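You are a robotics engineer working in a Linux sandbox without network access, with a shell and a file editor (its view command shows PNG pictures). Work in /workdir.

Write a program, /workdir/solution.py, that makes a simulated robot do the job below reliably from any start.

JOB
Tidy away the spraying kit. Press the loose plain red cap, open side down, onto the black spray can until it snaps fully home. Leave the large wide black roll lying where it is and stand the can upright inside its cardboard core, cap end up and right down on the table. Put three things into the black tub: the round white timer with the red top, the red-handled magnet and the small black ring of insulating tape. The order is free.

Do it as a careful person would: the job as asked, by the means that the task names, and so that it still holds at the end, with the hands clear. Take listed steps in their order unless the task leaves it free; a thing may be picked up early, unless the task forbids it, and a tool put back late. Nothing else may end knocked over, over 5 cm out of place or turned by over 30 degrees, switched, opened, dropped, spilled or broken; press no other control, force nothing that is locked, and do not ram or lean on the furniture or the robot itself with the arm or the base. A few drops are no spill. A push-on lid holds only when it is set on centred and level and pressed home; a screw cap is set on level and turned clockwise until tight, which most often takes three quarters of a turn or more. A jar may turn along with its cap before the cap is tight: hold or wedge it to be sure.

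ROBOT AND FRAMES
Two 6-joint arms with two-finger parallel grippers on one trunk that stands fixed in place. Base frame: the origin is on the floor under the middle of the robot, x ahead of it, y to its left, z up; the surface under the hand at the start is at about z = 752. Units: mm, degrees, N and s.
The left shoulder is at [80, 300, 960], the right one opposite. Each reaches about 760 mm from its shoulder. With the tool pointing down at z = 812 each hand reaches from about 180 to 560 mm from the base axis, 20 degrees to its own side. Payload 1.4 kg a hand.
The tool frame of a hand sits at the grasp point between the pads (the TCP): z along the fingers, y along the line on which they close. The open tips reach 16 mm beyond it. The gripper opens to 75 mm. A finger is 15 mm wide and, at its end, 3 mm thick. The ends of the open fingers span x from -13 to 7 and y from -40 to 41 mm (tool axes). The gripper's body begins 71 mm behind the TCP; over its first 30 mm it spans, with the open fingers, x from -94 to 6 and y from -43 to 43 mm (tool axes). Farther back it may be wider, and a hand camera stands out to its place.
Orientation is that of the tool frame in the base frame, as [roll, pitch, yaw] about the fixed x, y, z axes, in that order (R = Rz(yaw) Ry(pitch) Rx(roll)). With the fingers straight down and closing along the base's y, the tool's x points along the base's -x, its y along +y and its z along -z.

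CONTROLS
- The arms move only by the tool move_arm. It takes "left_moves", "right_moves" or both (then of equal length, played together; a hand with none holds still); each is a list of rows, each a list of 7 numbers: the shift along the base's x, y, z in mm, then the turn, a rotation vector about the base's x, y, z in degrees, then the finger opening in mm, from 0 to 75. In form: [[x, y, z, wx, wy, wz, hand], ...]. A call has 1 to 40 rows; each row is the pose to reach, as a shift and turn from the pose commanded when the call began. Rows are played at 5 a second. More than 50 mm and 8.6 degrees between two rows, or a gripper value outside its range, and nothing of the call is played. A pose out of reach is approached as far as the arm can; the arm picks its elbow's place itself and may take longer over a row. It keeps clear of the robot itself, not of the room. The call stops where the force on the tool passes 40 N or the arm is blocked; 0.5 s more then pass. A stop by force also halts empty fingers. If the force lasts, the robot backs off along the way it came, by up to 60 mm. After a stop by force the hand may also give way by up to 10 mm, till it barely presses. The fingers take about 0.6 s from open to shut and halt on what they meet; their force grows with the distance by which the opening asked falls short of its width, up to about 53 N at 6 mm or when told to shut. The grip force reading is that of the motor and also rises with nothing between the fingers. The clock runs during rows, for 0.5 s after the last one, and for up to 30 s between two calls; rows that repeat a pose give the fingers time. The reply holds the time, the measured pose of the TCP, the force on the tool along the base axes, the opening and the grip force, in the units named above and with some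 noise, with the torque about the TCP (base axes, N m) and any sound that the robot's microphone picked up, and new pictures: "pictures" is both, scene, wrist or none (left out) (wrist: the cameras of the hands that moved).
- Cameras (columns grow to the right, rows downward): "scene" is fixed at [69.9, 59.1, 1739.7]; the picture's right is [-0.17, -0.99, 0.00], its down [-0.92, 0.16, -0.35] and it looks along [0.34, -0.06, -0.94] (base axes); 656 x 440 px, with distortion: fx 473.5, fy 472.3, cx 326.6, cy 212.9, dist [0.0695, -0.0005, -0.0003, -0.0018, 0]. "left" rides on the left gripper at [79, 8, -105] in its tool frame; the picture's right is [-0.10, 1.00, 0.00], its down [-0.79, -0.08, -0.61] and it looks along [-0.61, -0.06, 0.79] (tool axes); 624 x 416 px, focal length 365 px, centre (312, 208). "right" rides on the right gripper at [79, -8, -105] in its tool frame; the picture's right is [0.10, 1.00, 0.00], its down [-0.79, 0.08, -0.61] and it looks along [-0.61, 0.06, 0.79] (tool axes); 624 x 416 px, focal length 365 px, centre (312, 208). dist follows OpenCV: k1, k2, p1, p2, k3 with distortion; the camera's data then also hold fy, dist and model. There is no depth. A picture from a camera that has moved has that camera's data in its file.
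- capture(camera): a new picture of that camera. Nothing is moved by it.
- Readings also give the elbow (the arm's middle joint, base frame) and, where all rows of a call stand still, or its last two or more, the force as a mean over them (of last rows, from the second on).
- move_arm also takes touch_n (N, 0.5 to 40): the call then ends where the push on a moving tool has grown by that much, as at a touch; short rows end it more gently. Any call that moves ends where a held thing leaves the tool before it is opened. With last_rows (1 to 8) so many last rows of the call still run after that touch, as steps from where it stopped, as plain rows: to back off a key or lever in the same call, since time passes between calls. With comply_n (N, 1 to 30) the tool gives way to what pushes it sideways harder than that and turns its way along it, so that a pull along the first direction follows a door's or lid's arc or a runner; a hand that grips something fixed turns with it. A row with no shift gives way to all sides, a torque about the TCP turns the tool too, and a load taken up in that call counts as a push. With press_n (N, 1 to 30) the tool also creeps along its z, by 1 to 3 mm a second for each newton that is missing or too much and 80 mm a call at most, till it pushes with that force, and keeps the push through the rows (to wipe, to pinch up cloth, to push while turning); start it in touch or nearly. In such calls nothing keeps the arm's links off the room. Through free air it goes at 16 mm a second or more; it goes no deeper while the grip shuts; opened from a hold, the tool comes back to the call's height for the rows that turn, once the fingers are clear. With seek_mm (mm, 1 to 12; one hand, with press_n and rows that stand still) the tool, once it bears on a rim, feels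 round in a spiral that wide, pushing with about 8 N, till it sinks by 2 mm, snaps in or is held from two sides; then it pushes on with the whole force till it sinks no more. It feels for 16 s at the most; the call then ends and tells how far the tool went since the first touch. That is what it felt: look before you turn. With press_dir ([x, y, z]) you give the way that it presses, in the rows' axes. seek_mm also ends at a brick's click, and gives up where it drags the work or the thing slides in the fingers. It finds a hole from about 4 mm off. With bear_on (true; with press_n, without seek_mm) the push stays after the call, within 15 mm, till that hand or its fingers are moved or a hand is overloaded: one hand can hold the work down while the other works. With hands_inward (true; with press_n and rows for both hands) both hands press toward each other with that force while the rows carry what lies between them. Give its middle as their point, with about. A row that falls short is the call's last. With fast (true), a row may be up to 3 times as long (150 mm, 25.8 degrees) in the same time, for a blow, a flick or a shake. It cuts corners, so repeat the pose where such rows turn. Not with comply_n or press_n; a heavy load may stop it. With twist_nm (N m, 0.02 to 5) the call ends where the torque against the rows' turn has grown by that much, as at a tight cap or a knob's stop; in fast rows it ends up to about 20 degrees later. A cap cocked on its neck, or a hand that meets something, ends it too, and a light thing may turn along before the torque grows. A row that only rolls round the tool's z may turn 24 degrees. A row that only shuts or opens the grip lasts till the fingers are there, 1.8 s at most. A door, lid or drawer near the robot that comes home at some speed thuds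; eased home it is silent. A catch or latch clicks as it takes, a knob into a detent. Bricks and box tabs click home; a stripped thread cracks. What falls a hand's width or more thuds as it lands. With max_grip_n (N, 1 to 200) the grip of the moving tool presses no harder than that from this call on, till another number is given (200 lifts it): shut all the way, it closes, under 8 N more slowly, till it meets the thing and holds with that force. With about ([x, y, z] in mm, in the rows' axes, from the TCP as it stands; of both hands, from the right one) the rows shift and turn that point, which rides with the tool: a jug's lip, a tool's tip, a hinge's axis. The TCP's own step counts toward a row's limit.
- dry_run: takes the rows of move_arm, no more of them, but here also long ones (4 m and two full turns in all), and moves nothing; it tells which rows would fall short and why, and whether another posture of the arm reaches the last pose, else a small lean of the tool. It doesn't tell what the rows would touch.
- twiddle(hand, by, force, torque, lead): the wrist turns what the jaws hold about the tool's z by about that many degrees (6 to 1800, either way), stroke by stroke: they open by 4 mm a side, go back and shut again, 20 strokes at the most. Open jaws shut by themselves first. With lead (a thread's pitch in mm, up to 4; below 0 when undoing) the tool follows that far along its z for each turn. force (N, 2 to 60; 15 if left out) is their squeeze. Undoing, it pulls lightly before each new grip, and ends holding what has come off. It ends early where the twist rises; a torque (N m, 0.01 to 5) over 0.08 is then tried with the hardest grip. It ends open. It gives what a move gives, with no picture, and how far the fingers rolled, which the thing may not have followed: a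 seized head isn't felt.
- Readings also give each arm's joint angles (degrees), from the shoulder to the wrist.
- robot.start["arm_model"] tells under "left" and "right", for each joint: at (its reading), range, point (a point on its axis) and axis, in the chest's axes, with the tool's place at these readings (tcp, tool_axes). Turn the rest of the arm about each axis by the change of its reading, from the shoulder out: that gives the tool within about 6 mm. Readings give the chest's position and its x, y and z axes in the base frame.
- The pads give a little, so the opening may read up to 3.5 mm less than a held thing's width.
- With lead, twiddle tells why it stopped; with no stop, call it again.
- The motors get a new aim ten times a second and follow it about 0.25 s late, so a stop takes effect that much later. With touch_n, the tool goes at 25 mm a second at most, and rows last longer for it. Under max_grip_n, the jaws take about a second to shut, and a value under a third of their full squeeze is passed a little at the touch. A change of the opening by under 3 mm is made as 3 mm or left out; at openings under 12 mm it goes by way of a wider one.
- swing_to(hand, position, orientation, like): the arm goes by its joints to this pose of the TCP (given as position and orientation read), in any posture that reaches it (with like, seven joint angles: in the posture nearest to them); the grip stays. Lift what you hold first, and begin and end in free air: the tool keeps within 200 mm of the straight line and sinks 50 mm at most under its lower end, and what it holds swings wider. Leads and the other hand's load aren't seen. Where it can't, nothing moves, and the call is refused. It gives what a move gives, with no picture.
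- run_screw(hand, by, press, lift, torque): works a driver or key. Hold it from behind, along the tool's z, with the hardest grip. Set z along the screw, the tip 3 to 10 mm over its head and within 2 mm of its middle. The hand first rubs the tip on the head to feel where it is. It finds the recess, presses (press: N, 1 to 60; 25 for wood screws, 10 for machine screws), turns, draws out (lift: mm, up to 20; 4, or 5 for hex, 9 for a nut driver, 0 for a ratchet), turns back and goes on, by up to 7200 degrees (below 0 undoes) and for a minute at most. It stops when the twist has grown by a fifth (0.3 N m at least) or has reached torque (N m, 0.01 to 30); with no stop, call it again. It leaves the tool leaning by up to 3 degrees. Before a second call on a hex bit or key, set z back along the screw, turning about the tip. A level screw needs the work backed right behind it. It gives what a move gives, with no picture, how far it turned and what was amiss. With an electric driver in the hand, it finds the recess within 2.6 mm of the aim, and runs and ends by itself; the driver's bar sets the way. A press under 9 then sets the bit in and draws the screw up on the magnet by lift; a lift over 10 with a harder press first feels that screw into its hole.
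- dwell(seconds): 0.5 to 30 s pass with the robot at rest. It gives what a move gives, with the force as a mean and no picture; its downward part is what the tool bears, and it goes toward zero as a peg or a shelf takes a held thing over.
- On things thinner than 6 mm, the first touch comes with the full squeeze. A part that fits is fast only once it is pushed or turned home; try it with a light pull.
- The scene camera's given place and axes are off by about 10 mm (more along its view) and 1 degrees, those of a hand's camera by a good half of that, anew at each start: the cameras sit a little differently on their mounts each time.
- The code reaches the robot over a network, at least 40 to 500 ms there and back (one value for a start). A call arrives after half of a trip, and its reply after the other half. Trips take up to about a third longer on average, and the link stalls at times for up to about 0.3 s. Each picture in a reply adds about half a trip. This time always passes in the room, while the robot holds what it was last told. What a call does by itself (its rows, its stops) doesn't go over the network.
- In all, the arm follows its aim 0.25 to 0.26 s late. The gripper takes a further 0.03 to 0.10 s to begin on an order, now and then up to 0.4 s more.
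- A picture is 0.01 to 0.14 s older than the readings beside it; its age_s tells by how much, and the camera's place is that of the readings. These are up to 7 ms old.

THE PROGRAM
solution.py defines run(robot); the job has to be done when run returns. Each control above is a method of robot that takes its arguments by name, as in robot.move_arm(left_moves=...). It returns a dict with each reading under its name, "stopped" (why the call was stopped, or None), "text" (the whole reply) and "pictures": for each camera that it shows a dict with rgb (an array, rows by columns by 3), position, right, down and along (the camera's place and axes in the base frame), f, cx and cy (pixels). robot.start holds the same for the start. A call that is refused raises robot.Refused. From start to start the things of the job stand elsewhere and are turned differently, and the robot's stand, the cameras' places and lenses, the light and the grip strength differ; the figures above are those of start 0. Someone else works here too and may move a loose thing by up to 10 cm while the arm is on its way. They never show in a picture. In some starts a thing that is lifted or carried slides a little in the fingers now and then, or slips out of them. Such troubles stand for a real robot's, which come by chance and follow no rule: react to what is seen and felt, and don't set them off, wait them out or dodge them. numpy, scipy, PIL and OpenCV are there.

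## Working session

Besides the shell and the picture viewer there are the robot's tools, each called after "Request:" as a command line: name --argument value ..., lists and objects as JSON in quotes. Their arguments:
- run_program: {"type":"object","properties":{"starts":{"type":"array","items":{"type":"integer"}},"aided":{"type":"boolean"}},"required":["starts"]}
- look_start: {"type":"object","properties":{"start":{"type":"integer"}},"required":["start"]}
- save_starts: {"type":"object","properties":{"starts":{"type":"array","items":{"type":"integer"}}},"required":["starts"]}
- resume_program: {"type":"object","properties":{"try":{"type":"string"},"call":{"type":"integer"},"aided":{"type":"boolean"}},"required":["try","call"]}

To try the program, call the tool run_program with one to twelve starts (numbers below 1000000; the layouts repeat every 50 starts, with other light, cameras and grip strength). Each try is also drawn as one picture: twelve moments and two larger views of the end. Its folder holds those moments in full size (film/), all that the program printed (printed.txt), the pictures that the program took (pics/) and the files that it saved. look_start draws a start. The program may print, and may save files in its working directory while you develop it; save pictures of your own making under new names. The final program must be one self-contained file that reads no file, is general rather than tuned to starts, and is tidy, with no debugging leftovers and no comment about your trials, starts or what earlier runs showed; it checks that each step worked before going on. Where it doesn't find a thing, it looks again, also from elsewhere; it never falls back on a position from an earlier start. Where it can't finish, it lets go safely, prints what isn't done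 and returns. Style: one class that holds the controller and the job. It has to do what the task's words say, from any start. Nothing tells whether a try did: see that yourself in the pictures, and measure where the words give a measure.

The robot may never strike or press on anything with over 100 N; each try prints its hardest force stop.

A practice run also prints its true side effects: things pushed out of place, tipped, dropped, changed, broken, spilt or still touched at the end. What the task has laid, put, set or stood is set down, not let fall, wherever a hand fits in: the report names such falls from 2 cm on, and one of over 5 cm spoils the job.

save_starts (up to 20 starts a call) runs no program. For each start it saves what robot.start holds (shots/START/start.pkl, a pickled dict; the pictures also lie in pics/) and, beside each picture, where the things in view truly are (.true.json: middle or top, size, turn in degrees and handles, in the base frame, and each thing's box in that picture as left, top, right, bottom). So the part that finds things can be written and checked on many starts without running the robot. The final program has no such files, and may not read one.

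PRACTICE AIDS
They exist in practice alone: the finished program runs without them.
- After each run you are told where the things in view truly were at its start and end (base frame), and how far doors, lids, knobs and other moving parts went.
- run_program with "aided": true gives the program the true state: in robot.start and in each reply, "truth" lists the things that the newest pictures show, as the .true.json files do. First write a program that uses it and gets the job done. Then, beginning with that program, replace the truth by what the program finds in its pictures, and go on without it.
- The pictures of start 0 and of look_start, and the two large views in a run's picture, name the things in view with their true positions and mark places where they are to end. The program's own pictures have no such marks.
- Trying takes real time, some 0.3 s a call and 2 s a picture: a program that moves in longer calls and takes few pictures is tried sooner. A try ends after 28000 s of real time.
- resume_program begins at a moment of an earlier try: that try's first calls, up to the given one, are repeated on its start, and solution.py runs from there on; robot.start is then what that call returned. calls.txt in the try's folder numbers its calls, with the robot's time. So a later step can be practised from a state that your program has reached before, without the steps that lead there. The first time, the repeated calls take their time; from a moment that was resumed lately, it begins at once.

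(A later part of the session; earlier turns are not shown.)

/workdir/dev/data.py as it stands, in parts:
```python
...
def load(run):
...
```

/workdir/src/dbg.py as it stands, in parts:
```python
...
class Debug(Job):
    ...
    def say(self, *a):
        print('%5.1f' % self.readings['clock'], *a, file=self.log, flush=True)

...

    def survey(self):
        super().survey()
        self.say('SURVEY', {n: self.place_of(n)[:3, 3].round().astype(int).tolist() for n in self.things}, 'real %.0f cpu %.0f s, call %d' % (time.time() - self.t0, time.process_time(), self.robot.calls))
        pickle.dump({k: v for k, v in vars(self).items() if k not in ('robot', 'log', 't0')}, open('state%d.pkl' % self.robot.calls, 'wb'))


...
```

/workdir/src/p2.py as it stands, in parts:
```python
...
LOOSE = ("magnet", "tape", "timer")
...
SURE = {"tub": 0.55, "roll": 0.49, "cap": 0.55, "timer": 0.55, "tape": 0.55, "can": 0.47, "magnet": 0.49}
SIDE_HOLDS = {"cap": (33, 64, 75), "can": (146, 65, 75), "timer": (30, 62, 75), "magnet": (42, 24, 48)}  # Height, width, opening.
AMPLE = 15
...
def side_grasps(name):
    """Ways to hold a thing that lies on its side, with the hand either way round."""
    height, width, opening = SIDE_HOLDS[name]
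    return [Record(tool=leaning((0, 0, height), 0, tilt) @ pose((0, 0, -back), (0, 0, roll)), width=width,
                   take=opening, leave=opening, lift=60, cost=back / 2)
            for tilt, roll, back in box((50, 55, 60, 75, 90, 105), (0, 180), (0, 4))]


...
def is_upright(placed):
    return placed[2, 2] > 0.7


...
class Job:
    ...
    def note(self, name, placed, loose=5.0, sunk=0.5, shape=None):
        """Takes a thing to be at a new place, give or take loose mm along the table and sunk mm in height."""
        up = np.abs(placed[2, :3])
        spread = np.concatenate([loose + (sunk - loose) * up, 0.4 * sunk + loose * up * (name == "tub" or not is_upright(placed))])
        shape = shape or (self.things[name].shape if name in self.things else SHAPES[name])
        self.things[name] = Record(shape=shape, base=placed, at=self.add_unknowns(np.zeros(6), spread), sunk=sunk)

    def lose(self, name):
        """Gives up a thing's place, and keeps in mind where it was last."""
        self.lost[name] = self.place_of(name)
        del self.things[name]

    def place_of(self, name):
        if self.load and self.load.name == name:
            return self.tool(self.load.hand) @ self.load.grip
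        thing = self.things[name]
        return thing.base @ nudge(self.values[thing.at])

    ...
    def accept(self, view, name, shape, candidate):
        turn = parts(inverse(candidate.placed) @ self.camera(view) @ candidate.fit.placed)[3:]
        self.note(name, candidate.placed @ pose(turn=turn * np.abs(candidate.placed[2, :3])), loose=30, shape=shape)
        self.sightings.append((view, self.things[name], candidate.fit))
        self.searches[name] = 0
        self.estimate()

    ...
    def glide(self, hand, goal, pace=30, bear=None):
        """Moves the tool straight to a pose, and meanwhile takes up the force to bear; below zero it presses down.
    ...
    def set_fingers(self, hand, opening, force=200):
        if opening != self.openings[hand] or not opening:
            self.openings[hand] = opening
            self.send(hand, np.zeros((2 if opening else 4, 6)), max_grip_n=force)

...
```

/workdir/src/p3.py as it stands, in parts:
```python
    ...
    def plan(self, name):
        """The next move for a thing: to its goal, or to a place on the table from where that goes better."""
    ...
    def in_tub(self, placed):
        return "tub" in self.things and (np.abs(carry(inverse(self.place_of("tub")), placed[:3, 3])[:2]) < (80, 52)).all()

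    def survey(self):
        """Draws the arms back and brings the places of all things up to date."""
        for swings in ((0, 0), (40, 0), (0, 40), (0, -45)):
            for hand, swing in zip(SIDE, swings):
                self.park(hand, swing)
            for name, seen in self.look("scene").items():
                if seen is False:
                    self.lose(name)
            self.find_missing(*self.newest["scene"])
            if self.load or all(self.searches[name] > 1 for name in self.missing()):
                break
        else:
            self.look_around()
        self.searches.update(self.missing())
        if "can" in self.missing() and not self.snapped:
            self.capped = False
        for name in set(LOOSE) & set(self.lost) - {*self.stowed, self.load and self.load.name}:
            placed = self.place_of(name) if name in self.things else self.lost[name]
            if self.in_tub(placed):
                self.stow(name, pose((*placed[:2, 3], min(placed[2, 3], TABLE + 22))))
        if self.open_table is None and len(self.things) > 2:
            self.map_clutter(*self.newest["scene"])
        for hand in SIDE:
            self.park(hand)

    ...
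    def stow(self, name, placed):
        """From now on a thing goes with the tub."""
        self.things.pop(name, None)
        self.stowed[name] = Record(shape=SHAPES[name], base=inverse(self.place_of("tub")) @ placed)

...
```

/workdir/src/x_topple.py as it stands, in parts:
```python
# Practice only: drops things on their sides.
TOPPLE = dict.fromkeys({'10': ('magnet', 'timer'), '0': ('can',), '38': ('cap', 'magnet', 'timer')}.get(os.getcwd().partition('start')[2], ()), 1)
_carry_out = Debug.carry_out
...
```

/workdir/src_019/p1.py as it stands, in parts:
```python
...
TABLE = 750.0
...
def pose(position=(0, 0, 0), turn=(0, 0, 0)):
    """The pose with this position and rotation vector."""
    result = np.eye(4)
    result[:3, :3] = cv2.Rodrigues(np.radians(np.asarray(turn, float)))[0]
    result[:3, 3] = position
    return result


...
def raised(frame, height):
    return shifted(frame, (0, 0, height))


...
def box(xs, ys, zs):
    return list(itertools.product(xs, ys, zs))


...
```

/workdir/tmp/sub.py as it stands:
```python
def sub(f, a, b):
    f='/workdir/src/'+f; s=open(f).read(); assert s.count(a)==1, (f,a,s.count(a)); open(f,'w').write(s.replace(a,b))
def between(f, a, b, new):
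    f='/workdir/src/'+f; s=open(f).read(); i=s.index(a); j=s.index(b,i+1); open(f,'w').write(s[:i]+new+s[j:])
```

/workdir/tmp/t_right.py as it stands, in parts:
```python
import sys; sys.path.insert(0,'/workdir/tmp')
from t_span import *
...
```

```bash
cd /workdir; python - <<'E'
import sys; sys.path.insert(0,'/workdir/tmp')
from sub import *
sub('p2.py','"can": (146, 65, 75)','"can": (105, 65, 75)')
sub('p2.py','''    height, width, opening = SIDE_HOLDS[name]
''','''    height, width, opening = SIDE_HOLDS[name]
    tilts = (75, 80, 90, 105) if name == "can" else (50, 55, 60, 75, 90, 105)
''')
sub('p2.py','box((50, 55, 60, 75, 90, 105), (0, 180), (0, 4))','box(tilts, (0, 180), (0, 4))')
between('p3.py','        for name in set(LOOSE) & set(self.lost)','        if self.open_table is None and len','''        for name in set(LOOSE) & set(self.lost) - {*self.stowed, self.load and self.load.name}:
            placed = self.place_of(name) if name in self.things else self.lost[name]
            if self.in_tub(placed) and not self.can_put_right(name):
                self.stow(name, pose((*placed[:2, 3], min(placed[2, 3], TABLE + 22))))
''')
sub('p3.py','''    def survey(self):''','''    def can_put_right(self, name):
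        """Whether a thing that has dropped into the tub can be taken up again and set down properly."""
        return (not self.load and name in self.things and is_upright(self.place_of(name)) and 0 < self.mishaps[name] < 4
                and self.plan(name))

    def survey(self):''')
sub('p2.py','''        self.note(name, candidate.placed @ pose(turn=turn * np.abs(candidate.placed[2, :3])), loose=30, shape=shape)
''','''        placed = candidate.placed @ pose(turn=turn * np.abs(candidate.placed[2, :3]))
        self.note(name, placed, loose=30, sunk=8 if name in LOOSE and self.in_tub(placed) else 0.5, shape=shape)
''')
sub('x_topple.py',"{'10': ('magnet', 'timer'), '0': ('can',), '38': ('cap', 'magnet', 'timer')}","{'10': ('magnet', 'timer'), '0': ('can', 'cap'), '38': ('cap', 'magnet', 'timer'), '7': ('can',)}")
E
cat >> src/x_topple.py <<'E'
_lower = Debug.lower
DROP = {'7': ('magnet', 'tape', 'timer')}.get(os.getcwd().partition('start')[2], ())


def lower(self, hand, goal, within=2.5):
    done = vars(self).setdefault('dropped', set())
    if self.load and self.load.name in DROP and self.load.name not in done and self.in_tub(self.place_of(self.load.name)):
        name = self.load.name; done.add(name); self.glide(hand, raised(goal, 65)); self.say('DROP', name)
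        leave = self.load.grasp.leave; self.lose(name); self.load, self.borne[hand] = None, 0
        self.set_fingers(hand, leave); self.robot.dwell(seconds=1)
        raise RuntimeError('dropped')
    return _lower(self, hand, goal, within)


Debug.lower = lower
E
./build.sh src/dbg.py src/x_topple.py
```

```text
(no output)
```

Request:
run_program --starts '[10,0,38,7]'

```text
start 10: the program ran to its end; ended at 357 s after 203 calls; force stops 0; side effects: none; picture: runs/021_start10/film.png
truly, at the start (base frame, mm): spray can middle [347.0, -98.0, 839.0], turned -164.0 degrees; work table middle [785.0, 400.0, 375.0], turned -90.0 degrees; insulating tape middle [356.0, 214.0, 759.0], turned -114.0 degrees; plastic tub middle [581.0, 47.0, 792.0], turned -87.0 degrees; pick-up magnet middle [456.0, -175.0, 785.0], turned -155.0 degrees; kitchen timer middle [690.0, 217.0, 767.0], turned 67.0 degrees; marker pen middle [375.0, -270.0, 759.0], turned -70.0 degrees; lid middle [470.0, 120.0, 776.0], turned -90.0 degrees; heaped strip middle [572.0, 405.0, 756.0], turned -54.0 degrees; heaped strip middle [578.0, 409.0, 758.0], turned -36.0 degrees; heaped strip middle [554.0, 475.0, 766.0], turned -13.0 degrees; heaped strip middle [517.0, 497.0, 753.0], turned -85.0 degrees; heaped strip middle [541.0, 494.0, 773.0], turned -74.0 degrees; heaped strip middle [628.0, 335.0, 756.0], turned -38.0 degrees; heaped strip middle [543.0, 491.0, 771.0], turned -73.0 degrees; heaped strip middle [533.0, 499.0, 771.0], turned -74.0 degrees
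truly, at the end (base frame, mm): spray can middle [724.0, -145.0, 839.0], turned 176.0 degrees; work table middle [785.0, 400.0, 375.0], turned -90.0 degrees; plastic tub middle [581.0, 47.0, 792.0], turned -87.0 degrees; pick-up magnet middle [565.0, 174.0, 767.0], turned 146.0 degrees; kitchen timer middle [582.0, 28.0, 790.0], turned 83.0 degrees; marker pen middle [375.0, -270.0, 759.0], turned -70.0 degrees; coating rack middle [415.0, 662.0, 1156.0], turned 2.0 degrees; heaped strip middle [538.0, 451.0, 758.0], turned -58.0 degrees; heaped strip middle [533.0, 499.0, 771.0], turned -74.0 degrees; heaped strip middle [541.0, 494.0, 773.0], turned -74.0 degrees
truly, parts that move: dial turns from 0 (shut) to 355 (open) degrees: 0 at the start, 0 to 0 on the way, 0 at the end; digital scale tare button slides from 0 (shut) to 2 (open) mm: -0 at the start, -0 to -0 on the way, -0 at the end
toppled; looking again
the timer has slid in the fingers; looking again
not done: ['magnet']

start 0: the program ran to its end; ended at 476 s after 264 calls; force stops 0; side effects: spray paint tipped; picture: runs/021_start0/film.png
truly, at the start (base frame, mm): spray can middle [292.0, -91.0, 839.0], turned 32.0 degrees; work table middle [685.0, 350.0, 375.0], turned -90.0 degrees; insulating tape middle [258.0, 174.0, 759.0], turned -113.0 degrees; plastic tub middle [557.0, -21.0, 792.0], turned 8.0 degrees; pick-up magnet middle [432.0, -310.0, 785.0], turned 126.0 degrees; kitchen timer middle [657.0, 138.0, 767.0], turned 176.0 degrees; heaped strip middle [472.0, 355.0, 756.0], turned -54.0 degrees; heaped strip middle [478.0, 359.0, 758.0], turned -36.0 degrees; heaped strip middle [478.0, 376.0, 760.0], turned -15.0 degrees; heaped strip middle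 [465.0, 381.0, 756.0], turned -30.0 degrees; heaped strip middle [438.0, 401.0, 758.0], turned -58.0 degrees; heaped strip middle [482.0, 365.0, 756.0], turned 56.0 degrees; heaped strip middle [473.0, 370.0, 751.0], turned -52.0 degrees; heaped strip middle [475.0, 378.0, 752.0], turned -43.0 degrees; marker pen middle [275.0, -320.0, 759.0], turned -70.0 degrees; heaped strip middle [476.0, 390.0, 754.0], turned -37.0 degrees
truly, at the end (base frame, mm): spray can middle [437.0, -116.0, 783.0], turned -144.0 degrees; work table middle [685.0, 350.0, 375.0], turned -90.0 degrees; insulating tape middle [568.0, -39.0, 763.0], turned 149.0 degrees; plastic tub middle [546.0, -44.0, 792.0], turned 8.0 degrees; pick-up magnet middle [506.0, -49.0, 789.0], turned 133.0 degrees; kitchen timer middle [573.0, -42.0, 790.0], turned 145.0 degrees; marker pen middle [275.0, -320.0, 759.0], turned -70.0 degrees; coating rack middle [315.0, 612.0, 1156.0], turned 2.0 degrees; heaped strip middle [472.0, 355.0, 756.0], turned -54.0 degrees; heaped strip middle [478.0, 359.0, 758.0], turned -36.0 degrees; heaped strip middle [478.0, 376.0, 760.0], turned -15.0 degrees; heaped strip middle [482.0, 365.0, 756.0], turned 56.0 degrees; heaped strip middle [488.0, 393.0, 764.0], turned -2.0 degrees; lid middle [388.0, -49.0, 783.0], turned 36.0 degrees; heaped strip middle [499.0, 435.0, 771.0], turned -91.0 degrees; heaped strip middle [492.0, 441.0, 767.0], turned -66.0 degrees
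truly, parts that move: dial turns from 0 (shut) to 355 (open) degrees: 0 at the start, 0 to 0 on the way, 0 at the end; digital scale tare button slides from 0 (shut) to 2 (open) mm: -0 at the start, -0 to -0 on the way, -0 at the end
toppled; looking again
the magnet is no longer where it was; looking again
toppled; looking again
not done: ['can']

start 38: the program ran to its end; ended at 264 s after 123 calls; force stops 0; side effects: none; picture: runs/021_start38/film.png
truly, at the start (base frame, mm): spray can middle [300.0, 181.0, 839.0], turned -94.0 degrees; work table middle [272.0, 838.0, 375.0], turned -45.0 degrees; insulating tape middle [228.0, 525.0, 759.0], turned 44.0 degrees; plastic tub middle [472.0, 485.0, 792.0], turned -29.0 degrees; pick-up magnet middle [456.0, 176.0, 785.0], turned -42.0 degrees; kitchen timer middle [408.0, 675.0, 767.0], turned 145.0 degrees; duct tape middle [552.0, 323.0, 774.0], turned -45.0 degrees; lid middle [247.0, 417.0, 776.0], turned -45.0 degrees; marker pen middle [456.0, 74.0, 759.0], turned -25.0 degrees; reject tub middle [732.0, 258.0, 775.0], turned -49.0 degrees; dial middle [408.0, 675.0, 798.0], turned to 0.0 degrees (shut 0.0, open 355.0); top-up tub middle [721.0, 509.0, 775.0], turned -47.0 degrees; heaped strip middle [218.0, 676.0, 755.0], turned 46.0 degrees; heaped strip middle [208.0, 681.0, 756.0], turned 7.0 degrees; heaped strip middle [214.0, 683.0, 751.0], turned -15.0 degrees; heaped strip middle [216.0, 689.0, 753.0], turned 7.0 degrees
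truly, at the end (base frame, mm): spray can middle [300.0, 181.0, 839.0], turned -94.0 degrees; work table middle [272.0, 838.0, 375.0], turned -45.0 degrees; insulating tape middle [452.0, 498.0, 763.0], turned -31.0 degrees; plastic tub middle [472.0, 485.0, 792.0], turned -29.0 degrees; pick-up magnet middle [506.0, 458.0, 789.0], turned -7.0 degrees; kitchen timer middle [372.0, 444.0, 781.0], turned -124.0 degrees; lid middle [200.0, 392.0, 783.0], turned 11.0 degrees; dial middle [397.0, 427.0, 781.0], turned to 0.2 degrees (shut 0.0, open 355.0); duct tape middle [552.0, 323.0, 774.0], turned -45.0 degrees; marker pen middle [456.0, 74.0, 759.0], turned -25.0 degrees
truly, parts that move: dial turns from 0 (shut) to 355 (open) degrees: 0 at the start, 0 to 0.2 on the way, 0.2 at the end; digital scale tare button slides from 0 (shut) to 2 (open) mm: -0 at the start, -0 to -0 on the way, -0 at the end
toppled; looking again
the magnet is no longer where it was; looking again
toppled; looking again
not done: ['cap', 'timer', 'can']

start 7: the program ran to its end; ended at 660 s after 383 calls; force stops 0; side effects: handful was pushed out of place; handful was pushed out of place; handful was pushed out of place; handful was pushed out of place; handful was pushed out of place; handful was pushed out of place; picture: runs/021_start7/film.png
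truly, at the start (base frame, mm): spray can middle [510.0, -52.0, 839.0], turned -135.0 degrees; work table middle [735.0, 400.0, 375.0], turned -90.0 degrees; insulating tape middle [405.0, 257.0, 759.0], turned 82.0 degrees; plastic tub middle [703.0, 52.0, 792.0], turned 170.0 degrees; pick-up magnet middle [541.0, -229.0, 785.0], turned 142.0 degrees; kitchen timer middle [644.0, 217.0, 767.0], turned 135.0 degrees; marker pen middle [325.0, -270.0, 759.0], turned -70.0 degrees; heaped strip middle [522.0, 405.0, 756.0], turned -54.0 degrees; heaped strip middle [528.0, 409.0, 758.0], turned -36.0 degrees; lid middle [420.0, 120.0, 776.0], turned -90.0 degrees; heaped strip middle [488.0, 451.0, 758.0], turned -58.0 degrees; heaped strip middle [515.0, 431.0, 756.0], turned -30.0 degrees; heaped strip middle [532.0, 415.0, 756.0], turned 56.0 degrees; heaped strip middle [528.0, 426.0, 760.0], turned -15.0 degrees; heaped strip middle [525.0, 428.0, 752.0], turned -43.0 degrees; heaped strip middle [578.0, 335.0, 756.0], turned -38.0 degrees
truly, at the end (base frame, mm): spray can middle [629.0, -99.0, 839.0], turned -97.0 degrees; work table middle [735.0, 400.0, 375.0], turned -90.0 degrees; insulating tape middle [686.0, 52.0, 769.0], turned 53.0 degrees; plastic tub middle [697.0, 59.0, 792.0], turned 170.0 degrees; pick-up magnet middle [647.0, 59.0, 789.0], turned 154.0 degrees; kitchen timer middle [733.0, 57.0, 783.0], turned 136.0 degrees; marker pen middle [325.0, -270.0, 759.0], turned -70.0 degrees; heaped strip middle [488.0, 451.0, 758.0], turned -58.0 degrees; heaped strip middle [483.0, 499.0, 771.0], turned -74.0 degrees; heaped strip middle [491.0, 494.0, 773.0], turned -74.0 degrees; heaped strip middle [522.0, 405.0, 756.0], turned -54.0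 degrees; heaped strip middle [494.0, 491.0, 771.0], turned -73.0 degrees; heaped strip middle [489.0, 497.0, 768.0], turned -77.0 degrees; heaped strip middle [515.0, 431.0, 756.0], turned -30.0 degrees; heaped strip middle [528.0, 409.0, 758.0], turned -36.0 degrees; heaped strip middle [498.0, 461.0, 753.0], turned -24.0 degrees
truly, parts that move: dial turns from 0 (shut) to 355 (open) degrees: 0 at the start, 0 to 0.2 on the way, 0.2 at the end; digital scale tare button slides from 0 (shut) to 2 (open) mm: -0 at the start, -0 to -0 on the way, -0 at the end
dropped; looking again
the tape is no longer where it was; looking again
dropped; looking again
dropped; looking again
toppled; looking again
not done: []
```

```bash
cd /workdir && ls && ls runs | tail -20 && cat build.sh && wc -l src/*.py
```

```text
build.sh
dev
pics
runs
shots
sol_013.py
sol_014.py
sol_015.py
sol_016.py
solution.py
src
src_012
src_014
src_019
start0
tmp
015_start34
019_start128
019_start184
019_start205
019_start28
019_start30
019_start34
019_start35
019_start36
019_start37
019_start38
019_start39
019_start67
020_start0
020_start10
020_start38
021_start0
021_start10
021_start38
021_start7
#!/bin/bash
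# build.sh [extra files]: concatenates the parts into solution.py
cd /workdir; cat src/p1.py src/p2.py src/p3.py "$@" > solution.py; python -c "import solution"
    93 src/dbg.py
   622 src/p1.py
   542 src/p2.py
   667 src/p3.py
    30 src/x_servo.py
    61 src/x_topple.py
  2015 total
```

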